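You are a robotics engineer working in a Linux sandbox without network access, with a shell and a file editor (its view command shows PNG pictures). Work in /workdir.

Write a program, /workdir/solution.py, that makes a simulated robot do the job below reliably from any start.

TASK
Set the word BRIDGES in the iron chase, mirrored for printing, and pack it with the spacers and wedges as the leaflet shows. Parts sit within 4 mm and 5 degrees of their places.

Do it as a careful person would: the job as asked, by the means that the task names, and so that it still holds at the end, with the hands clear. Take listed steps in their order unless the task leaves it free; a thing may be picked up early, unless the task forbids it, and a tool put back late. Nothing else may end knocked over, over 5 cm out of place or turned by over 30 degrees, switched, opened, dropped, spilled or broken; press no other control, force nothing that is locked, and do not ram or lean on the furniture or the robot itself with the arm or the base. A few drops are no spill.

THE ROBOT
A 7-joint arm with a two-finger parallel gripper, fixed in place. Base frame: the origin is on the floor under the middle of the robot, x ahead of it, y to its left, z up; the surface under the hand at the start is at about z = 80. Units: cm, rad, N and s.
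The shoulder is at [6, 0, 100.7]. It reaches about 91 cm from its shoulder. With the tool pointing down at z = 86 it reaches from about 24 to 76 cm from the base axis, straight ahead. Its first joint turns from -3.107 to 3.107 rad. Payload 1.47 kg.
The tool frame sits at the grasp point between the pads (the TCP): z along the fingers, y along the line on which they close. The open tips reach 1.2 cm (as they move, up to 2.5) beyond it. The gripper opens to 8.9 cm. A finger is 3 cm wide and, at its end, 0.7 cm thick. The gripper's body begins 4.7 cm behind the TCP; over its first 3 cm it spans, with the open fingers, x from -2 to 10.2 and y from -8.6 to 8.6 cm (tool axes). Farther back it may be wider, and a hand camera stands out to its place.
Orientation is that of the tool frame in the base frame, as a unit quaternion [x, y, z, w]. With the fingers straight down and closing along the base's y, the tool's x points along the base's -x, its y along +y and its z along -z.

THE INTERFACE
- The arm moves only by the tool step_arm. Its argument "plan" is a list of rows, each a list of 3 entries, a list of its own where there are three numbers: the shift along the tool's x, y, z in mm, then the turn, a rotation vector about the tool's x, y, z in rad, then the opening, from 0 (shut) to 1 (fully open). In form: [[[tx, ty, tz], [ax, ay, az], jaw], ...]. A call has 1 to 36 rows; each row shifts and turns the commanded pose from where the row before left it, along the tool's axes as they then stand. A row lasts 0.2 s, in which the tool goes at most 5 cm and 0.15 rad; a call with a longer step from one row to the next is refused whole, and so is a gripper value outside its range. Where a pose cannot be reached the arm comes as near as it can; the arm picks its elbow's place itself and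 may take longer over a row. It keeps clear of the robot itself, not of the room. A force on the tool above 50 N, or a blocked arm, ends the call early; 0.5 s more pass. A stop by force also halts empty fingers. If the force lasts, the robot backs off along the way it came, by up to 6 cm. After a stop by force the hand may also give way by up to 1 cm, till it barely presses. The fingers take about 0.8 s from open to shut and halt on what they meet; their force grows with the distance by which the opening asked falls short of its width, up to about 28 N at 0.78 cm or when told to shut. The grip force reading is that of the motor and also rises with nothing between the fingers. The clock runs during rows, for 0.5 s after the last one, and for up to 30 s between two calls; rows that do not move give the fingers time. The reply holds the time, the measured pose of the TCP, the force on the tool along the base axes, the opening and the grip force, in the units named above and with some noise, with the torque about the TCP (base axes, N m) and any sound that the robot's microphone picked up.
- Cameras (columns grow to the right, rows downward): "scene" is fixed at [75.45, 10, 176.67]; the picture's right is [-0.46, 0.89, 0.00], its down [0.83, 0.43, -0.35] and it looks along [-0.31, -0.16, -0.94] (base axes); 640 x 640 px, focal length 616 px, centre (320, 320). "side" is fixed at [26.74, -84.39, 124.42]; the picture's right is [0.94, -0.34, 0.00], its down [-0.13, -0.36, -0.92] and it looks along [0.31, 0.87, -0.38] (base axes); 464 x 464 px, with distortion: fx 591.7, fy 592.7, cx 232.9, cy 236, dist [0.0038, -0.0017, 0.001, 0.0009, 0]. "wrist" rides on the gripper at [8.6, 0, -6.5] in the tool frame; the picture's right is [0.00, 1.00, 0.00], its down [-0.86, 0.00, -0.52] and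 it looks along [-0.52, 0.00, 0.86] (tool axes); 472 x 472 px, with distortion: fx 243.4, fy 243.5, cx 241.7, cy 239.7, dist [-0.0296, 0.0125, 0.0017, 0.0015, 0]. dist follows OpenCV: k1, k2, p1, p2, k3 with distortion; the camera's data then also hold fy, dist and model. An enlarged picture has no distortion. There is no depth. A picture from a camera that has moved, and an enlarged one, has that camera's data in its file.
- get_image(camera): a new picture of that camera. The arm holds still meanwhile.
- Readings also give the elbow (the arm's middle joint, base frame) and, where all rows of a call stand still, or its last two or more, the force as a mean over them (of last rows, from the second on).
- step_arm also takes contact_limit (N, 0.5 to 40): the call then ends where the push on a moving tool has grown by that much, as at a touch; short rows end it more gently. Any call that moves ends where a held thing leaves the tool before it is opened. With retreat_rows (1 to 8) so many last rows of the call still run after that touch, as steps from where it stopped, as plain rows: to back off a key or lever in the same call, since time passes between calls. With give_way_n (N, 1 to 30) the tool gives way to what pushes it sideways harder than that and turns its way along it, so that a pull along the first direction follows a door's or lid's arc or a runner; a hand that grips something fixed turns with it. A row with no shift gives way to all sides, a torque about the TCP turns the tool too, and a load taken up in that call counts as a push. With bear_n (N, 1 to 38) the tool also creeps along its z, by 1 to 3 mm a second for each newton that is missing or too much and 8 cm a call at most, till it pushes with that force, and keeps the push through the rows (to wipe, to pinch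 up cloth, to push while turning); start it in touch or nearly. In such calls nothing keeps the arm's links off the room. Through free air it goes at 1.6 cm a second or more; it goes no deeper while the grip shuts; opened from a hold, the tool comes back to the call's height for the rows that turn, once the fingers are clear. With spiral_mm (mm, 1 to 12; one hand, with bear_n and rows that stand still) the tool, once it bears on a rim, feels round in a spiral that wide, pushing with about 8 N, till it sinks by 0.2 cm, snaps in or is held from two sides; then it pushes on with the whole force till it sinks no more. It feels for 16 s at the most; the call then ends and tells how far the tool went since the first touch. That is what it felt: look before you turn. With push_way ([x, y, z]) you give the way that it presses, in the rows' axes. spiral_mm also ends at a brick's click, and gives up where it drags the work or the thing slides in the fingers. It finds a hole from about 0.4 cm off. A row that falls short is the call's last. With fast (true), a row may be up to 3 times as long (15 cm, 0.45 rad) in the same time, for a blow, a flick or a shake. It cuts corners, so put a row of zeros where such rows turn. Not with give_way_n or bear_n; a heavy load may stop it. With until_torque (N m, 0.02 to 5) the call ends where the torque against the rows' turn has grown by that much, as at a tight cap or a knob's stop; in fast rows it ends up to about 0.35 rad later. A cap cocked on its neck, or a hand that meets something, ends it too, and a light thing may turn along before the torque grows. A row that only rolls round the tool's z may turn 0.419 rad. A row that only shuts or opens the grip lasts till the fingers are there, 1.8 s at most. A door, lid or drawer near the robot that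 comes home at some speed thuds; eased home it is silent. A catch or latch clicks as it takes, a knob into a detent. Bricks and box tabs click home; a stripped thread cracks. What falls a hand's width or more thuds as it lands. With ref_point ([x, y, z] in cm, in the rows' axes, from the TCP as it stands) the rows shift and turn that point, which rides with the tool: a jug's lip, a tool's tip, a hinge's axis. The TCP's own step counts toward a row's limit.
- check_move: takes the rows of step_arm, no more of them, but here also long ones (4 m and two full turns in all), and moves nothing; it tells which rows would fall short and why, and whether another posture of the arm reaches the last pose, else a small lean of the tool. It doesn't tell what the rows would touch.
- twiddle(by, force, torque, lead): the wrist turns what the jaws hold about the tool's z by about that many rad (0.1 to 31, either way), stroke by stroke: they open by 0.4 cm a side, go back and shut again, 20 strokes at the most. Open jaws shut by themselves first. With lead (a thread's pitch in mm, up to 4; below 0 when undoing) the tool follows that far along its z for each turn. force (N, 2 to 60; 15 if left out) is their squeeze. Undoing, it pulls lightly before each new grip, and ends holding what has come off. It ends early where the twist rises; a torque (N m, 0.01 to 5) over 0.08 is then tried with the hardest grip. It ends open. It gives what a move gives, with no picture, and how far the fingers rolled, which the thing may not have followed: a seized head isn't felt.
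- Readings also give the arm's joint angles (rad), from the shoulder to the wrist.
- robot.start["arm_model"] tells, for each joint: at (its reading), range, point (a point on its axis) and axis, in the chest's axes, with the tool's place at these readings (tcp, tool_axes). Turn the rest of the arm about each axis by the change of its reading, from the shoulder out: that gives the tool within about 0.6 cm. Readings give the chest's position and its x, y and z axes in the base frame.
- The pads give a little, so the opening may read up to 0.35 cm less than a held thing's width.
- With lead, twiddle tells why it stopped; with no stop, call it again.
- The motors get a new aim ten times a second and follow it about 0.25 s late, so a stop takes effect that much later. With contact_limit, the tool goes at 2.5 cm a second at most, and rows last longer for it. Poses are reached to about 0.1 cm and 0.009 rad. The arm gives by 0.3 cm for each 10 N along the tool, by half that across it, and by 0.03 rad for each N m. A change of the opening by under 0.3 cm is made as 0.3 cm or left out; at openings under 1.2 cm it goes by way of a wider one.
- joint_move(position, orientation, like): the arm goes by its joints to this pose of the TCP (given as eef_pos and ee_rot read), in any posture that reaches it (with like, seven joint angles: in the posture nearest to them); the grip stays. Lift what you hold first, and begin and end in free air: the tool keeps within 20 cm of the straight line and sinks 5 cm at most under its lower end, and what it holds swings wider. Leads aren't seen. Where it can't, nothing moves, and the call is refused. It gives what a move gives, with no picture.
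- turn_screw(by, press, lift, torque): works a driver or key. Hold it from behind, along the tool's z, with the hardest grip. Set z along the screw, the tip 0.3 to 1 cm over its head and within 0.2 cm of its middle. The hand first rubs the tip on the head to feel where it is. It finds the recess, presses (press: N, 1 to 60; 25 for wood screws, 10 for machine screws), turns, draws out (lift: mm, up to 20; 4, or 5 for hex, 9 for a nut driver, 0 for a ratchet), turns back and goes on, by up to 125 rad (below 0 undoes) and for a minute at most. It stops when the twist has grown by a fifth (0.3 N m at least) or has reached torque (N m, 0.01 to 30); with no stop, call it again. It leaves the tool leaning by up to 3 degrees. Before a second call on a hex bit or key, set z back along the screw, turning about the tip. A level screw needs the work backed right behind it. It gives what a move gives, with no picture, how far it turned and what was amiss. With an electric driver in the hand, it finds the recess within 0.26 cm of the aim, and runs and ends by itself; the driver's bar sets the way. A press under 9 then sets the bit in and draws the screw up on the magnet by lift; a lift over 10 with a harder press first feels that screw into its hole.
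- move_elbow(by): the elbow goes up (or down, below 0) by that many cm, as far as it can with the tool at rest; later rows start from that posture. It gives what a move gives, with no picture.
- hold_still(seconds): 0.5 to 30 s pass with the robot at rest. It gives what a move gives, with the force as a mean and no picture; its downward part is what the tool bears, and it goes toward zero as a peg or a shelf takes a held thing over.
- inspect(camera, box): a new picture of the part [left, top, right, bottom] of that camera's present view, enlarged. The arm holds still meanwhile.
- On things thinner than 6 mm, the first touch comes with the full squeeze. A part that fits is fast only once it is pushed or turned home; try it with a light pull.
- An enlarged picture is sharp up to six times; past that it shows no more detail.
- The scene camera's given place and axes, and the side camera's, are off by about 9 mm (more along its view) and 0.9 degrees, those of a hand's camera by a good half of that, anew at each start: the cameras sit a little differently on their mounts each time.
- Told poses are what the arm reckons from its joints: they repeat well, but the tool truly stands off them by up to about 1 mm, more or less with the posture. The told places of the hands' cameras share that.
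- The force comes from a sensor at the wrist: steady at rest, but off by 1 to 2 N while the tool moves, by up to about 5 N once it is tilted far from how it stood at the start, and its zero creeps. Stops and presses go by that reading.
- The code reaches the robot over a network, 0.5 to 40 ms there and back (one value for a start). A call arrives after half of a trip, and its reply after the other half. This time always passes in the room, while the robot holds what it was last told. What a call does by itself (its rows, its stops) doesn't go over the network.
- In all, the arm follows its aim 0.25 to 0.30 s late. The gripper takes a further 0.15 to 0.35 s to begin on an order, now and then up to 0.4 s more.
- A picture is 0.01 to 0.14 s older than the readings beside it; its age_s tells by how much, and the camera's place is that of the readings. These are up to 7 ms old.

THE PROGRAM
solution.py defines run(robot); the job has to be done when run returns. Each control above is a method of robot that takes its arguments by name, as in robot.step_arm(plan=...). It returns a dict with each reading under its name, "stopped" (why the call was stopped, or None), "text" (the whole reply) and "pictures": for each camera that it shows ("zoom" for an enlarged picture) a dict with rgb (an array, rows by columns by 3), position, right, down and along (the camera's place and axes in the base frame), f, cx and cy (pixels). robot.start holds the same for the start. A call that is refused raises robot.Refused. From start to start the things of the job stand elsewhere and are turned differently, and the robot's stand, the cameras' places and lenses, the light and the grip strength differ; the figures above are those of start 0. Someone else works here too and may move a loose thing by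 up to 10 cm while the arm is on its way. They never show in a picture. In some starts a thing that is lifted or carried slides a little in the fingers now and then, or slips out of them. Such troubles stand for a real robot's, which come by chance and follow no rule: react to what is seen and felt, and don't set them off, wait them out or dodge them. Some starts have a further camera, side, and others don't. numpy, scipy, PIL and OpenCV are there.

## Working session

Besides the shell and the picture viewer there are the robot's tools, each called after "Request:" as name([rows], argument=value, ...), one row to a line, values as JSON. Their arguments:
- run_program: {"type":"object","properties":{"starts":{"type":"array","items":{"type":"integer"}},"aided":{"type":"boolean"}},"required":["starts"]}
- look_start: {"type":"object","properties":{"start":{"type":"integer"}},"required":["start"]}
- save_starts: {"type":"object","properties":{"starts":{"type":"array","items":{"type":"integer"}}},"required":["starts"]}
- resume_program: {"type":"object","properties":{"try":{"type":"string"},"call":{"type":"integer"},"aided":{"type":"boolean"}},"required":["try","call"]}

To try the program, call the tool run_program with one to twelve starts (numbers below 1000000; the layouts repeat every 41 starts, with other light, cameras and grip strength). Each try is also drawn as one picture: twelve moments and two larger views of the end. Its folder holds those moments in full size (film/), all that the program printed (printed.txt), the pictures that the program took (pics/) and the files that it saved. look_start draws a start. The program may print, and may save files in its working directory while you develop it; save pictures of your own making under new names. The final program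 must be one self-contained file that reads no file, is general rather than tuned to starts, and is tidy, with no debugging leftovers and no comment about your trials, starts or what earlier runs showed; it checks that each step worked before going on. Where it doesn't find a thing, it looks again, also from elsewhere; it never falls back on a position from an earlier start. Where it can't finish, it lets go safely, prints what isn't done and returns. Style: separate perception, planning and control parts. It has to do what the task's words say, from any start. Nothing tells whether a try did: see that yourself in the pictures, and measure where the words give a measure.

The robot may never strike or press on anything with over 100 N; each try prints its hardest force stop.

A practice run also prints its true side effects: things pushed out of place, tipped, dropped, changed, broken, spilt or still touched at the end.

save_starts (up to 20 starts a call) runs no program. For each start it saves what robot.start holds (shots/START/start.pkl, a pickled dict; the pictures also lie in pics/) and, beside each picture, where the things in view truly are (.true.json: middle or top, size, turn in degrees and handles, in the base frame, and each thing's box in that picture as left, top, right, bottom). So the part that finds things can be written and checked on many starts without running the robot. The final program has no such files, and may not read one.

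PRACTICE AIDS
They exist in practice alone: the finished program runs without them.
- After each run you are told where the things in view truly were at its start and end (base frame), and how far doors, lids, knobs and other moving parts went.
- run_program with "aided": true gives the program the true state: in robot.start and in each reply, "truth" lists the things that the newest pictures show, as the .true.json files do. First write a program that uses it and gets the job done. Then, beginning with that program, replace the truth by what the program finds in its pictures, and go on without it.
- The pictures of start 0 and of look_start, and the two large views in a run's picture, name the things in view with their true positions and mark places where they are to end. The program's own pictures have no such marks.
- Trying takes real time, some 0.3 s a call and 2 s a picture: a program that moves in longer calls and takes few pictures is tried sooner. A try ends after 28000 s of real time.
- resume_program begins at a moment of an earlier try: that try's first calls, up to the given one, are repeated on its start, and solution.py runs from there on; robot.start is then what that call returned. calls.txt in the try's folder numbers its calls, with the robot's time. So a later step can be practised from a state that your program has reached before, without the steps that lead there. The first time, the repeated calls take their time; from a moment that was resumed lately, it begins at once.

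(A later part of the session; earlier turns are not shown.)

```bash
cd /workdir && cat src/vision.py src/detect.py
```

```text
from parts import *
# ======================================================================================
# Perception
# ======================================================================================


class Lens:
    """What is known of the wrist camera: where it sits on the hand, and its colour cast."""

    def __init__(self, picture, tool):
        self.told = inverse(tool) @ make_pose(picture['position'], picture_axes(picture))
        self.mount = self.told.copy()
        self.focal, self.centre = picture['f'], np.array([picture['cx'], picture['cy']])
        self.size = np.array(picture['rgb'].shape[1::-1])
        self.white = np.ones(3, np.float32)


def picture_axes(picture):
    return Rotation.from_matrix(np.array([picture['right'], picture['down'], picture['along']]).T).as_matrix()


def sample(image, pixels):
    pixels = np.asarray(pixels, np.float32)
    rows = pixels.reshape(len(pixels), -1, 2)
    values = cv2.remap(image, rows[..., 0], rows[..., 1], cv2.INTER_LINEAR, borderMode=cv2.BORDER_REPLICATE)
    return values.reshape(pixels.shape[:-1] + image.shape[2:])


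def ramp(values, zero, one):
    return np.clip((values - zero) / (one - zero), 0, 1)


def colour_maps(rgb, cell):
    """How well each pixel fits each colour of the marks; rgb is white-balanced, with cell cm to a pixel."""
    red, green, blue = np.moveaxis(rgb + 6, 2, 0)
    u, v = np.log(red / green), np.log(green / blue)
    warmth = np.maximum(red - blue, 0)
    window = np.ones((2 * int(0.5 / cell) + 1,) * 2, np.uint8)
    most, least = cv2.dilate(warmth, window), cv2.erode(warmth, window)
    ink = ramp((most - warmth) / (most - least + 0.25 * most + 3), 0.3, 0.55)
    is_green, is_red = ramp(u, -0.05, -0.18), ramp(u - 0.15 * v, 0.25, 0.36)
    wood = ramp(u, -0.02, 0.08) * ramp(v, 0.12, 0.25) * (1 - is_red)
    return np.array([wood, wood * (1 - ink), ink * (1 - is_green) * (1 - is_red), is_red,
                     ramp(v, 0.5, 0.75) * (1 - is_red), ramp(np.hypot(u, 0.6 * v), 0.25, 0.12), is_green])


class View:
    """An undistorted wrist picture and the pose of the hand that took it."""

    def __init__(self, picture, tool, gap, lens):
        self.lens, self.rgb = lens, picture['rgb'].astype(np.float32)
        self.focal, self.centre = picture['f'], np.array([picture['cx'], picture['cy']]) - 0.5
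        self.size = np.array(self.rgb.shape[1::-1])
        self.tool = make_pose(tool[:3, 3], picture_axes(picture) @ lens.told[:3, :3].T)
        self.hand = (finger_boxes(gap) + palm_boxes(gap)).placed(self.tool)
        grey = self.rgb.mean(2, keepdims=True)
        self.tones = np.dstack([grey, (self.rgb[..., :1] - self.rgb[..., 1:2]) * 0.9,
                                (grey - self.rgb[..., 2:]) * 1.1])
        self.clear = self.clear_of(self.hand)
        self.cache = {}

    def clear_of(self, boxes):
        """A picture that is 1 where none of the boxes is in the way."""
        clear = np.ones(self.rgb.shape[:2], np.float32)
        for corners in boxes.grown(0.25).corners():
            outline = cv2.convexHull(np.clip(self.project(corners), -2e4, 2e4).astype(np.int32))
            cv2.fillConvexPoly(clear, outline, 0)
        return cv2.erode(clear, np.ones((5, 5), np.uint8), borderValue=0)

    @property
    def eye(self):
        return self.tool @ self.lens.mount

    def project(self, points, eye=None):
        eye = self.eye if eye is None else eye
        local = (points - eye[:3, 3]) @ eye[:3, :3]
        return local[..., :2] / np.maximum(local[..., 2:], 0.1) * self.focal + self.centre

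    def scale(self, point):
        """Pixels for each cm at a point."""
        return self.focal / max((point - self.eye[:3, 3]) @ self.eye[:3, 2], 1)

    def frames(self, points, border=4):
        pixels = self.project(points)
        return ((pixels > border) & (pixels < self.size - 1 - border)).all(-1)

    def shows(self, points, blockers=Boxes()):
        return self.frames(points) & ~(self.hand.grown(0.1) + blockers).hide(self.eye[:3, 3], points)

    def facing(self, marks):
        """How squarely the better of each mark's faces is turned to the eye."""
        return (marks.normals * unit(self.eye[:3, 3] - marks.points)[..., None, :]).sum(-1).max(-1)

    def smooth(self, blur):
        key = round(float(blur), 1)
        if key not in self.cache:
            self.cache[key] = cv2.GaussianBlur(self.tones, (0, 0), key)
        return self.cache[key]

    def colours(self):
        if 'colours' not in self.cache:
            self.cache['colours'] = colour_maps(cv2.GaussianBlur(self.rgb, (0, 0), 1) / self.lens.white, 0.1)
        return self.cache['colours']

    def edges_near(self, marks, reach):
        """For each edge mark: its normal in the picture, the offset of the best edge along it, its strength."""
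        pixels = self.project(marks.points)
        ways = unit(self.project(marks.points + 0.01 * marks.ways) - pixels)
        normals = ways[:, ::-1] * [1, -1]
        step = max(0.5, reach / 6)
        offsets = np.arange(-10, 11) * step
        spots = (pixels[:, None, None] + offsets[:, None, None] * normals[:, None, None]
                 + np.array([[-1.5], [0], [1.5]]) * max(step, 1) * ways[:, None, None])
        patch = sample(self.smooth(2 ** round(np.log2(step)) * 0.8 + 0.4), spots)
        level = patch[..., 0].mean(axis=(1, 2))[:, None] + 25
        across = np.linalg.norm((patch[:, 2:] - patch[:, :-2]).mean(2), axis=2) / level
        along = np.linalg.norm(patch[:, 1:-1, 2] - patch[:, 1:-1, 0], axis=2) / level * step / (1.5 * max(step, 1))
        before, here, after = across[:, :-2], across[:, 1:-1], across[:, 2:]
        strength = here ** 2 / (here ** 2 + 4 * along[:, 1:-1] ** 2 + (0.04 * np.sqrt(step)) ** 2)
        strength *= (here >= before) & (here > after)
        places = offsets[2:-2] + step * np.clip(0.5 * (before - after) / np.minimum(before - 2 * here + after, -1e-9), -1, 1)
        best = np.argmax(strength * here ** 0.3 * np.exp(-0.5 * (places / reach * 1.5) ** 2), axis=1)
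        rows = np.arange(len(best))
        return normals, places[rows, best], strength[rows, best]


def showing(view, thing, blockers):
    """Which marks of a thing show in a view, and the marks where the thing stands."""
    marks = thing.shape.marks.placed(thing.pose)
    seen = (view.facing(marks) > np.where(marks.colours < 0, 0.03, 0.25)) & view.frames(marks.points)
    if seen.any():
        seen[seen] = view.shows(marks.points[seen], thing.solid.grown(-0.03) + blockers)
    return seen, marks


def nudged(pose, change):
    """A pose shifted along and turned about its own axes."""
    return pose @ make_pose(change[:3], spin(change[3:]))


def fit(thing, views, reaches, spread, blockers=Boxes(), frame=None, lens_spread=None):
    """Moves a thing until its edges lie on those in the pictures.

    Reaches are the distances (cm) at which edges are sought, round after round.  Spread is how far the
    pose is expected to be off along and about the axes of a frame, its own unless given.  With lens_spread
    the camera's place on the hand is fitted too.
    """
    if not views:
        return thing
    lens, mount, frame = views[0].lens, views[0].lens.mount, thing.pose if frame is None else frame
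    start = inverse(frame) @ thing.pose
    spread = np.r_[spread, np.zeros(6) if lens_spread is None else lens_spread]
    free, change = np.flatnonzero(spread), np.zeros(12)
    thing = Thing(thing.shape, thing.pose)
    for reach in reaches:
        found = []
        for view in views:
            seen, marks = showing(view, thing, blockers)
            seen &= marks.colours < 0
            if seen.sum() > 5:
                scale = view.scale(thing.centre)
                pixels = max(reach * scale, 1.5)
                normals, offsets, strength = view.edges_near(marks[seen], pixels)
                aim = (view.project(marks.points[seen]) * normals).sum(1) + offsets
                found.append((view, thing.shape.marks.points[seen], normals, aim, scale,
                              strength * marks.weights[seen], np.full(len(aim), pixels / scale)))
        if not found:
            break

        def misses(c):
            pose, place = nudged(frame, c[:6]) @ start, nudged(mount, c[6:])
            return np.concatenate([((view.project(carry(pose, points), view.tool @ place) * normals).sum(1) - aim) / scale
                                   for view, points, normals, aim, scale, *_ in found])

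        trust, width = (np.concatenate([row[k] for row in found]) for k in (5, 6))
        miss = misses(change)
        slopes = np.array([(misses(change + 1e-4 * np.eye(12)[k]) - miss) / 1e-4 for k in free]).T
        step = np.zeros(len(free))
        for _ in range(4):
            weights = trust / (0.5 * width) ** 2 / (1 + ((miss + slopes @ step) / (0.4 * width)) ** 2)
            step = -np.linalg.solve(slopes.T @ (slopes * weights[:, None]) + np.diag(spread[free] ** -2.0),
                                    slopes.T @ (weights * miss) + change[free] / spread[free] ** 2)
        change[free] += step
        thing.pose, lens.mount = nudged(frame, change[:6]) @ start, nudged(mount, change[6:])
    return thing
from vision import *
DIRECTIONS = 8
REACHES = [0.3, 0.25, 0.2, 0.15, 0.1, 0.08]
SURE, LIKELY, DOUBTFUL = 0.6, 0.35, 0.2     # matches


def direction_maps(tones):
    """How clearly an edge of each direction passes within a pixel."""
    tones = cv2.GaussianBlur(tones, (0, 0), 0.7)
    level = cv2.blur(tones[..., 0], (7, 7))[..., None] + 25
    gx, gy = (cv2.Sobel(tones, -1, *order) / (4 * level) for order in ((1, 0), (0, 1)))
    cosine, sine, power = (gy * gy - gx * gx).sum(2), -2 * (gx * gy).sum(2), (gx * gx + gy * gy).sum(2) + 1e-9
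    clear = power / (power + 0.04 ** 2 + 0.7 * cv2.blur(power, (7, 7)))
    maps = [clear * np.maximum((cosine * np.cos(a) + sine * np.sin(a)) / power, 0) ** 2
            for a in (2 * np.pi * k / DIRECTIONS for k in range(DIRECTIONS))]
    return np.array([0.7 * cv2.dilate(m, np.ones((3, 3), np.uint8)) + 0.7 * m for m in np.float32(maps)])


class Patch:
    """The surroundings of a point in one view, resampled to cell cm a pixel."""

    def __init__(self, view, point, radius, cell):
        self.view, self.point, self.cell, self.half = view, point, cell, int(radius / cell) + 2
        self.middle, self.zoom = view.project(point), view.scale(point) * cell
        self.rgb = self.cut(view.rgb) / view.lens.white

    def cut(self, image):
        fine = int(np.ceil(self.zoom))
        side = 2 * self.half + 1
        corner = self.middle - self.zoom * (self.half + 0.5 - 0.5 / fine)
        warp = np.c_[np.eye(2) * self.zoom / fine, corner]
        cut = cv2.warpAffine(image, warp, (side * fine,) * 2, flags=cv2.INTER_LINEAR | cv2.WARP_INVERSE_MAP,
                             borderMode=cv2.BORDER_REPLICATE)
        return cv2.resize(cut, (side, side), interpolation=cv2.INTER_AREA)

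    def pixels(self, points):
        return (self.view.project(points) - self.middle) / self.zoom + self.half

    def cells(self, points):
        column, row = np.moveaxis(np.clip(np.rint(self.pixels(points)), 0, 2 * self.half).astype(np.int32), -1, 0)
        return row * (2 * self.half + 1) + column

    def colours(self):
        return colour_maps(self.rgb, self.cell)

    def gains(self):
        """What a mark of each direction and colour gains at each pixel; nothing where the view is blind."""
        maps = np.r_[direction_maps(self.cut(self.view.tones)) - 0.3, self.colours() - 0.8]
        return (maps * (self.cut(self.view.clear) > 0.99)).astype(np.float32)


def attitudes(shape, cell, upset):
    """Rotations in which a shape may rest: upright, or (upset) leaning, lying and upside down."""
    rests = [np.zeros(3)]
    if upset:
        rests = [way * np.pi / 2 for way in (X, -X)][:1 if shape.symmetric else 2]
        if shape.radius < 3:
            rests += [Y * np.pi / 2, -Y * np.pi / 2, X * np.pi]
            rests += [lean * np.array([np.cos(a), np.sin(a), 0])
                      for lean in (0.25, 0.52) for a in np.arange(8) * np.pi / 4]
        else:
            rests += [X * 0.45, -X * 0.45, Y * 0.8 / shape.radius, -Y * 0.8 / shape.radius]
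    turn = np.pi if shape.symmetric and not upset else 2 * np.pi
    yaws = np.linspace(0, turn, int(turn * shape.radius / (3 * cell)) + 1, endpoint=False)
    return np.array([spin(Z * yaw) @ rest for rest in spin(rests) for yaw in yaws])


def search(shape, rotations, places, span, patches, keep):
    """The likeliest poses of a shape that rests at the height of one of the places, its middle within span of it."""
    marks = shape.marks[::max(1, len(shape.marks.points) // 110)]
    share = shape.marks.weights.sum() / marks.weights.sum()
    lows = (shape.boxes.corners().reshape(-1, 3) @ rotations[:, 2].T).min(0)
    feet = -np.c_[rotations[:, :2, 2] * shape.size[2] / 2, lows]
    poses = make_pose(places[:, None] + feet, rotations).reshape(-1, 4, 4)
    turns = poses[:, :3, :3].transpose(0, 2, 1)
    points, ways = marks.points @ turns + poses[:, None, :3, 3], marks.ways @ turns
    steps = np.arange(-span, span + 1e-6, 2 * patches[0][0].cell)
    shifts, scores = grid(steps, steps, 0), 0
    for patch, gains in patches:
        towards = np.einsum('hij,hi->hj', poses[:, :3, :3], unit(patch.view.eye[:3, 3] - poses[:, :3, 3]))
        facing = np.einsum('mki,hi->hmk', marks.normals, towards).max(2)
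        weights = np.float32(marks.weights * (facing > np.where(marks.colours < 0, 0.03, 0.25)))
        way = patch.pixels(points + 0.01 * ways) - patch.pixels(points)
        direction = np.rint(np.arctan2(way[..., 1], way[..., 0]) / np.pi * DIRECTIONS).astype(np.int32) % DIRECTIONS
        cells = np.where(marks.colours < 0, direction, DIRECTIONS + marks.colours) * gains[0].size + patch.cells(points)
        moves = patch.cells(patch.point + shifts) - patch.cells(patch.point)
        table = gains.ravel()
        scores = scores + np.array([np.einsum('hm,hm->h', table.take(cells + move, mode='clip'), weights)
                                    for move in moves])
    best = []
    for _ in range(keep):
        shift, which = np.unravel_index(np.argmax(scores), scores.shape)
        best.append(Thing(shape, shifted(poses[which], shifts[shift]), 0, scores[shift, which] * share / len(patches)))
        scores[:, np.einsum('hij,ij->h', poses[:, :3, :3], poses[which, :3, :3]) > 2.85] = -np.inf
    return best


def best_views(views, point, radius, count, blockers):
    """The views that show most of the surroundings of a point."""
    ring = point + grid([-radius, 0, radius], [-radius, 0, radius], 1.3)
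    shares = np.array([view.shows(ring, blockers).mean() if view.frames(point) else 0 for view in views])
    order = np.argsort(-shares - 1e-3 * np.array([view.scale(point) for view in views]))
    return [views[i] for i in order[:count] if shares[i] > 0.4]


def judge(thing, views, blockers, tolerance=0.06):
    """Sets how well the pictures bear a thing out: as a share (match) and as a sum (evidence)."""
< truncated lines 293-373 >
...details of a grain (cm) far better at a height than on the table."""
        details = [self.detail(view, clear, grain, shading) for view, clear in zip(self.views, self.clear)]
        result, best = np.zeros(self.shape), np.maximum(self.agreement(details, 0, grain)[0] + 0.25, 0.5)
        for height in heights:
            agreement, count = self.agreement(details, height, grain)
            better = (agreement > best) & (count > fewest - 0.5)
            result[better], best[better] = height, agreement[better]
        return self.points(ndimage.binary_opening(result > 0, np.ones((3, 3))), result)

    def detail(self, view, clear, grain, shading):
        """Local contrast in brightness (weighted by shading) and hue, its square, and where the view is clear."""
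        blur = grain * view.focal / (view.eye[2, 3] - self.table)
        fine, coarse = (cv2.GaussianBlur(view.tones, (0, 0), k * blur)[..., ::2] for k in (1, 2.7))
        detail = (fine - coarse) * np.float32([shading, 1]) / (coarse[..., :1] + 25)
        power = cv2.GaussianBlur((detail ** 2).sum(2), (0, 0), 2.7 * blur)
        detail *= (clear / np.sqrt(power + (0.005 + 0.007 * shading) ** 2))[..., None]
        return np.dstack([detail, (detail ** 2).sum(2), clear])

    def agreement(self, details, height, grain):
        first, second, squares, count = cv2.split(self.total(details, height))
        shared, possible = first ** 2 + second ** 2 - squares, np.maximum(count - 1, 0) * (squares + 0.15 * count) + 1e-3
        shared, possible = (cv2.GaussianBlur(m, (0, 0), 3.5 * grain / self.CELL) for m in (shared, possible))
        return shared / possible, count


def tiles(points, spacing, fewest):
    """The middles of the squares of a grid that hold at least so many of the points."""
    if not len(points):
        return points
    squares, which, counts = np.unique(np.rint(points[:, :2] / spacing), axis=0, return_inverse=True, return_counts=True)
    return np.c_[squares * spacing, np.bincount(which.ravel(), points[:, 2]) / counts][counts >= fewest]


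def apart_from(points, boxes, distance):
    return points[boxes.distances(points).min(1, initial=np.inf) > distance] if len(points) else points


def proposals(shapes, spots, views, bench, blockers, upset, tries):
    """Fitted and judged poses of shapes of about one size, from a search round each spot."""
    radius = max(shape.radius for shape in shapes)
    cell = search_cell(shapes[0])
    rotations = {shape: np.concatenate([attitudes(shape, cell, u) for u in {False, upset}]) for shape in shapes}
    rough = {shape: [] for shape in shapes}
    for spot in spots:
        chosen = best_views(views, spot, min(radius, 4), 3 if upset else 4, blockers)
        patches = [Patch(view, spot, 1.1 * radius + 24 * cell, cell) for view in chosen]
        patches = [(patch, patch.gains()) for patch in patches]
        places = grid(*spot[:2], bench.levels(spot, radius, blockers))
        for shape in shapes if patches else ():
            rough[shape] += search(shape, rotations[shape], places, 12 * cell, patches, 2 + upset)
    found = []
    for things in rough.values():
        kept = []
        for thing in sorted(things, key=lambda t: -t.evidence):
            if len(kept) < tries and not any(alike(thing, other, 0.5, 0.25) for other in kept):
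                kept.append(thing)
        found += [refine(thing, best_views(views, thing.centre, min(radius, 4), 5, blockers), blockers) for thing in kept]
    return found


def search_cell(shape):
    return 0.1 if shape.radius < 3 else 0.16


def alike(a, b, distance, angle):
    return (np.linalg.norm(a.centre - b.centre) < distance
            and np.linalg.norm(rotvec_of(a.pose[:3, :3].T @ b.pose[:3, :3])) < angle)


def choose(things, wanted, taken, least):
    """The best things that are among the wanted shapes and overlap neither each other nor the taken boxes."""
    wanted, chosen = list(wanted), []
    for thing in sorted(things, key=lambda t: -t.evidence):
        if thing.shape in wanted and thing.match > least and thing.boxes.gaps(taken, 0).min() > -0.35:
            wanted.remove(thing.shape)
            chosen.append(thing)
            taken = taken + thing.boxes
    return chosen


def without(shapes, things):
    shapes = list(shapes)
    for thing in things:
        shapes.remove(thing.shape)
    return shapes


def boxes_of(things):
    return sum((thing.boxes for thing in things), Boxes())


def solids_of(things):
    return sum((thing.solid for thing in things), Boxes())


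def righted(thing):
    """A spacer is the same upside down: gives it the pose in which its z points up."""
    if thing.shape.kind == 'spacer' and thing.pose[2, 2] < -0.5:
        thing.pose = thing.pose @ make_pose(Z * thing.shape.size[2], spin(X * np.pi))
    return thing


def recognise(part, letters, views, scene):
    """What close views show at a part's place: the part, or one of the letters that it may be mistaken for."""
    blockers = scene.blockers(part)
    rivals = [refine(thing, views, blockers) for thing in (part, part.turned())[:2 - part.shape.symmetric]]
    shapes = {part.shape, *letters} if part.shape.kind == 'letter' else {part.shape}
    for upset in (False, True):
        sure = max(rival.match for rival in rivals) > SURE and (part.pose[2, 2] > 0.7 or not upset)
        if not (sure and (upset or len(shapes) == 1)):
            rivals += proposals(list(shapes), [part.centre], views, scene.bench, blockers, upset, 5 if upset else 2)
    return righted(track(max(rivals, key=lambda thing: thing.evidence), views, blockers, scene.bench))


def fit_held(part, view, gap):
    """A part between the pads stays put, or sinks and turns between them; it seldom slides sideways."""
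    closing, up = view.tool[:3, 1], way_out(view.tool)
    pads = make_pose(carry(view.tool, Z * (tip_reach(gap) - 0.4)), np.array([np.cross(closing, up), closing, up]).T)
    wide, best = [0.7, 0.5, 0.35, 0.25, 0.15, 0.1], None
    for reaches, (sideways, down, turn), gain in (([0.15, 0.1], (0.02, 0.06, 0.01), 0), (wide, (0, 0.5, 0.15), 0.06),
                                                  (wide, (0.5, 0.5, 0.15), 0.2)):
        fitted = judge(fit(part, [view], reaches, [sideways, 0, down, 0, turn, 0], frame=pads), [view], Boxes())
        if best is None or fitted.match > max(best.match + gain, LIKELY):
            best = fitted
    return best


def find_parts(wanted, views, plan, bench, known):
    """The wanted shapes that the views show, and the raised points that nothing accounts for."""
    raised = plan.raised(0.11, np.arange(0.25, 6.6, 0.25), 3, 1.0)
    seeds = {'letter': raised, 'spacer': np.concatenate([plan.coloured(RED, h) for h in (1.4, 3.0, 5.0)]),
             'wedge': np.concatenate([plan.coloured(BRASS, h) for h in (1.4, 3.0, 5.0)])}
    found = []
    for upset, least in ((False, SURE), (True, LIKELY)):
        for group in ([LONG_WEDGE], [SHORT_WEDGE], [LONG_SPACER], [SHORT_SPACER], LETTERS):
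            missing = without(wanted, found)
            shapes = [shape for shape in group if shape in missing]
            if shapes:
                taken = boxes_of(known + found)
                points = apart_from(seeds[shapes[0].kind], taken + bench.boxes if group is LETTERS else taken, 0.8)
                spots = tiles(points, 24 * search_cell(shapes[0]), 6)
                things = proposals(shapes, spots, views, bench, bench.solid + solids_of(known + found), upset, 14 if upset else 6)
                found += map(righted, choose(things, missing, taken + bench.boxes, least))
    return found, apart_from(raised, boxes_of(known + found) + bench.boxes, 1.0)


def find_clutter(views, bench, parts):
    """Boxes round whatever else stands tall near the board."""
    plan = Plan(views, bench.chase.centre, (28, 58), bench.table, bench.leaflet.solid)
    points = plan.raised(0.25, np.arange(0.5, 13, 0.5), 4, 0.3)
    points = apart_from(points[points[:, 2] > bench.table + 3], bench.leaflet.boxes, 2.5)
    known = boxes_of(parts + [bench.chase]).distances(points * [1, 1, 0] + Z * (bench.table + 2))
    tops = tiles(points[known.min(1, initial=np.inf) > 3], 2, 30)
    return Boxes.spanning(*[(x - 2.2, x + 2.2, y - 2.2, y + 2.2, bench.table, z + 2) for x, y, z in tops])


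def find_large(shape, views, places, yaws, cell, blockers=Boxes()):
    """A large upright thing that stands near one of the places, turned by about one of the yaws."""
    middle = places.mean(0)
    patches = [Patch(view, middle, np.ptp(places, axis=0).max() + 2 * shape.radius, cell) for view in views]
    patches = [(patch, patch.gains()) for patch in patches]
    rough = [search(shape, spin([Z * yaw]), places, 0, patches, 1)[0] for yaw in yaws]
    reaches = cell * np.array([4, 3, 2, 1.5, 1, 0.6])
    fitted = [judge(fit(thing, views, reaches, [2, 2, 0.3, 0, 0, 0.08], blockers), views, blockers, cell)
              for thing in sorted(rough, key=lambda t: -t.evidence)[:3]]
    return max(fitted, key=lambda t: t.evidence)


def find_chase(views, board):
    places = carry(board.pose, grid(np.arange(-24, 24.1, 0.8), np.arange(-9, 9.1, 0.8), BOARD.size[2]))
    return find_large(CHASE, views, places, yaw_of(board.pose) + np.arange(-0.6, 0.61, 0.075), 0.35)


def find_bench(views, table):
    """The board, the chase on it and the leaflet behind it, or None.  Their y axes point away from the robot."""
    green = Plan(views, (60, 0), (35, 70), table, Boxes()).coloured(GREEN, BOARD.size[2])
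    if len(green) < 2000:
        return None
    places = np.median(green, axis=0) + grid(np.arange(-9, 9.1, 1.5), np.arange(-18, 18.1, 1.5), -BOARD.size[2])
    board = find_large(BOARD, views, places, -np.pi / 2 + np.arange(-0.5, 0.51, 0.05), 0.6)
    places = carry(board.pose, grid(np.arange(-15, 15.1), np.arange(6, 22.1), 0))
    leaflet = find_large(LEAFLET, views, places, yaw_of(board.pose) + np.arange(-0.3, 0.31, 0.05), 0.4)
    return Bench(find_chase(views, board), board, leaflet)


def calibrate(bench, views):
    """Fits the chase together with the camera's place on the hand, then the rest of the bench and the colour cast."""
    lens = views[0].lens
    bench.chase = fit(bench.chase, views, [1.5, 1.2, 1, 0.8, 0.6, 0.4, 0.3, 0.2, 0.12, 0.1], [1, 1, 0.7, 0, 0, 0.03],
                      lens_spread=[0.5] * 3 + [0.012] * 3)
    floor = carry(bench.chase.pose, grid([-6, 0, 6], [-2, 2], CHASE_FLOOR))
    white = np.median(np.concatenate([sample(view.rgb, view.project(floor))[view.shows(floor)] for view in views]), 0)
    lens.white = np.float32(white / white.mean())
    judge(bench.chase, views, Boxes(), 0.1)
    table = bench.chase.pose[2, 3] - BOARD.size[2]
    for thing in (bench.board, bench.leaflet):
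        thing.pose[2, 3] = table
        thing.pose = fit(thing, views, [1.6, 1.2, 0.8, 0.5, 0.3, 0.2], [1, 1, 0, 0, 0, 0.03], bench.chase.solid).pose


@dataclass
class Bench:
    """The things that stay: the table, the board, the chase and the leaflet."""
    chase: Thing
    board: Thing
    leaflet: Thing

    @property
    def table(self):
        return self.board.pose[2, 3]

    @property
    def boxes(self):
        top = Boxes.spanning((0, 200, -150, 150, self.table - 5, self.table))
        return top + boxes_of([self.chase, self.board, self.leaflet])

    @property
    def solid(self):
        return solids_of([self.chase, self.board, self.leaflet])

    def levels(self, spot, reach, blockers):
        """The heights on which a thing at a spot could rest: the bench's, and the tops of the blockers there."""
        levels = []
        for thing, half, level in ((self.chase, np.array(CHASE_ROOM) / 2, self.chase.pose[2, 3] + CHASE_FLOOR),
                                   (self.board, np.array(BOARD.size[:2]) / 2, self.chase.pose[2, 3])):
            outside = (np.abs(carry(inverse(thing.pose), spot)[:2]) - half).max()
            if outside < 2:
                levels.append(level)
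            if outside < -2 - reach * (thing is self.board):
                break
        else:
            levels.append(self.table)
        tops = blockers.tops()
        near = blockers.distances(np.c_[np.tile(spot[:2], (len(tops), 1)), tops]).diagonal() < 0.8
        for top in tops[near & (tops < self.table + 5)]:
            levels += [top] * bool(np.abs(top - levels).min() > 0.35)
        return levels


@dataclass
class Scene:
    """What is believed to stand where."""
    bench: Bench = None
    parts: list = field(default_factory=list)
    clutter: Boxes = Boxes()
    litter: np.ndarray = field(default_factory=lambda: np.zeros((0, 3)))    # raised points that are no known thing

    def others(self, part):
        return [other for other in self.parts if other is not part]

    def obstacles(self, but=None):
        return self.clutter + (self.bench.boxes + boxes_of(self.others(but)) if self.bench else Boxes())

    def blockers(self, but=None):
        return self.bench.solid + solids_of(self.others(but)) if self.bench else Boxes()

    def blockers_at(self, point):
        """What could hide a point, leaving out the parts right at it."""
        far = [part for part in self.parts if part.boxes.distances(point[None]).min() > 2]
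        return self.bench.leaflet.solid + solids_of(far) if self.bench else Boxes()

    def in_chase(self, part, margin=0.0):
        offset = carry(inverse(self.bench.chase.pose), part.centre)
        return (np.abs(offset[:2]) < np.array(CHASE_ROOM) / 2 + margin).all()

    def confirm(self, part, views):
        """Fits a part anew in those views that show it, and forgets it if they show that it is gone."""
        blockers = self.blockers(part)
        views = best_views(views, part.centre, min(part.shape.radius, 3), 4, blockers)
        if len(views) > 1:
            fitted = track(part, views, blockers, self.bench)
            if fitted.match < SURE:
                fitted = max(fitted, recognise(part, [], views, self), key=lambda t: t.match - 0.1 * (t is not fitted))
            if fitted.match > LIKELY:
                part.adopt(fitted)
            elif fitted.match > DOUBTFUL:
                part.match = fitted.match
            else:
                self.parts.remove(part)

    def refit_chase(self, views, held=None):
        """Fits the chase anew.  Returns whether it is still about where it was."""
        blockers = solids_of(self.parts)
        fitted = fit(self.bench.chase, views, [0.4, 0.3, 0.2, 0.12, 0.1], [0.3, 0.3, 0, 0, 0, 0.03], blockers)
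        if judge(fitted, views, blockers).match > LIKELY:
            self.move_chase(fitted, held)
        return fitted.match > LIKELY

    def move_chase(self, fitted, held=None):
        """Takes the chase to a new place, and the parts in it along."""
        for part in self.others(held):
            if self.in_chase(part):
                part.pose = fitted.pose @ inverse(self.bench.chase.pose) @ part.pose
        self.bench.chase.adopt(fitted)
```

```bash
cd /workdir && sed -n 100,195p src/detect.py
```

```text
    ring = point + grid([-radius, 0, radius], [-radius, 0, radius], 1.3)
    shares = np.array([view.shows(ring, blockers).mean() if view.frames(point) else 0 for view in views])
    order = np.argsort(-shares - 1e-3 * np.array([view.scale(point) for view in views]))
    return [views[i] for i in order[:count] if shares[i] > 0.4]


def judge(thing, views, blockers, tolerance=0.06):
    """Sets how well the pictures bear a thing out: as a share (match) and as a sum (evidence)."""
    sums = np.zeros((2, 2))
    for view in views:
        seen, marks = showing(view, thing, blockers)
        edges, faces = marks[seen & (marks.colours < 0)], marks[seen & (marks.colours >= 0)]
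        if len(edges.points) > 5:
            slack = max(tolerance * view.scale(thing.centre), 0.9)
            _, offsets, strength = view.edges_near(edges, 1.7 * slack)
            sums[0] += edges.weights @ (strength * np.exp(-0.5 * (offsets / slack) ** 2)), edges.weights.sum()
        if len(faces.points):
            patch = Patch(view, thing.centre, 1.3 * thing.shape.radius + 1.5, max(tolerance, 0.08))
            colours = patch.colours().reshape(GREEN + 1, -1)
            sums[1] += faces.weights @ colours[faces.colours, patch.cells(faces.points)], faces.weights.sum()
    edge_share, colour_share = sums[:, 0] / np.maximum(sums[:, 1], 3)
    thing.match = edge_share * colour_share
    thing.evidence = (sums[:, 0] - [0.3, 0.8] * sums[:, 1]).sum() / max(len(views), 1)
    return thing


def refine(thing, views, blockers, doubt=1.0):
    """Fits a thing in all six ways, starting doubt times a search step off at most, and judges it."""
    lean = 0.25 * doubt * np.array([1, 2.5 / max(thing.shape.radius, 2.5)])
    reaches = REACHES[0 if doubt > 0.5 else 2:]
    return judge(fit(thing, views, reaches, [0.5, 0.5, 0.4 * doubt, *lean, 0.15], blockers), views, blockers)


def levelled(thing, views, blockers, bench, doubt):
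    """A thing that lies nearly flat, fitted as lying quite flat on what is under it; else None."""
    axis = np.argmax(np.abs(thing.pose[2, :3]))
    up = thing.pose[:3, axis] * np.sign(thing.pose[2, axis])
    flat = Thing(thing.shape, turned_about(thing.pose, thing.centre, rotvec_of(swing(up, Z))))
    sink = min((flat.boxes.lowest() - level for level in bench.levels(thing.centre, thing.shape.radius, blockers)), key=abs)
    if up[2] < 0.98 or abs(sink) > 0.6:
        return None
    flat.pose = shifted(flat.pose, -Z * sink)
    spread = np.r_[np.where(np.arange(3) == axis, 0.04, 0.5), np.where(np.arange(3) == axis, 0.15, 0)]
    return judge(fit(flat, views, REACHES[0 if doubt > 0.5 else 2:], spread, blockers), views, blockers)


def track(thing, views, blockers, bench, doubt=0.4):
    """Fits a thing anew.  It is taken to lie flat unless the views speak against that."""
    free = refine(thing, views, blockers, doubt)
    flats = [levelled(start, views, blockers, bench, doubt) for start in (thing, free)]
    return max([free, *filter(None, flats)], key=lambda t: t.match - 0.11 * (t is free))


class Plan:
    """Lays views onto level planes over an area of the table."""
    CELL = 0.2

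    def __init__(self, views, middle, half_size, table, blockers):
        self.corner = np.array(middle[:2]) - half_size
        self.shape = tuple(int(2 * half / self.CELL) for half in half_size)
        self.views, self.table, self.clear = views, table, [view.clear * view.clear_of(blockers) for view in views]

    def total(self, images, height):
        """The sum of images, one for each view, on the plane at a height over the table."""
        total = np.zeros(self.shape + images[0].shape[2:], np.float32)
        for image, view in zip(images, self.views):
            plane = np.c_[Y * self.CELL, X * self.CELL, np.r_[self.corner, self.table + height] - view.eye[:3, 3]]
            warp = np.c_[view.focal * X, view.focal * Y, [*view.centre, 1]] @ view.eye[:3, :3].T @ plane
            frame = grid([0, view.size[0]], [0, view.size[1]], 1) @ np.linalg.inv(warp).T
            frame = frame[:, :2] / np.maximum(frame[:, 2:], 1e-6)
            (left, top), (right, bottom) = np.clip([frame.min(0), frame.max(0)], 0, self.shape[::-1]).astype(int)
            if right > left and bottom > top:
                part = total[top:bottom, left:right]
                part += cv2.warpPerspective(image, warp @ [[1, 0, left], [0, 1, top], Z], part.shape[1::-1],
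                                            flags=cv2.INTER_LINEAR | cv2.WARP_INVERSE_MAP)
        return total

    def points(self, where, heights):
        rows, columns = np.nonzero(where)
        return np.c_[self.corner + self.CELL * np.c_[rows, columns], self.table + np.broadcast_to(heights, self.shape)[where]]

    def coloured(self, colour, height):
        """Points at a height that most views show in a colour."""
        images = [np.dstack([view.colours()[colour] * clear, clear]) for view, clear in zip(self.views, self.clear)]
        votes, count = cv2.split(self.total(images, height))
        return self.points(votes > 0.5 * np.maximum(count, 1), height)

    def raised(self, grain, heights, fewest, shading):
        """Points where the views agree about details of a grain (cm) far better at a height than on the table."""
        details = [self.detail(view, clear, grain, shading) for view, clear in zip(self.views, self.clear)]
        result, best = np.zeros(self.shape), np.maximum(self.agreement(details, 0, grain)[0] + 0.25, 0.5)
        for height in heights:
            agreement, count = self.agreement(details, height, grain)
            better = (agreement > best) & (count > fewest - 0.5)
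            result[better], best[better] = height, agreement[better]
        return self.points(ndimage.binary_opening(result > 0, np.ones((3, 3))), result)
```

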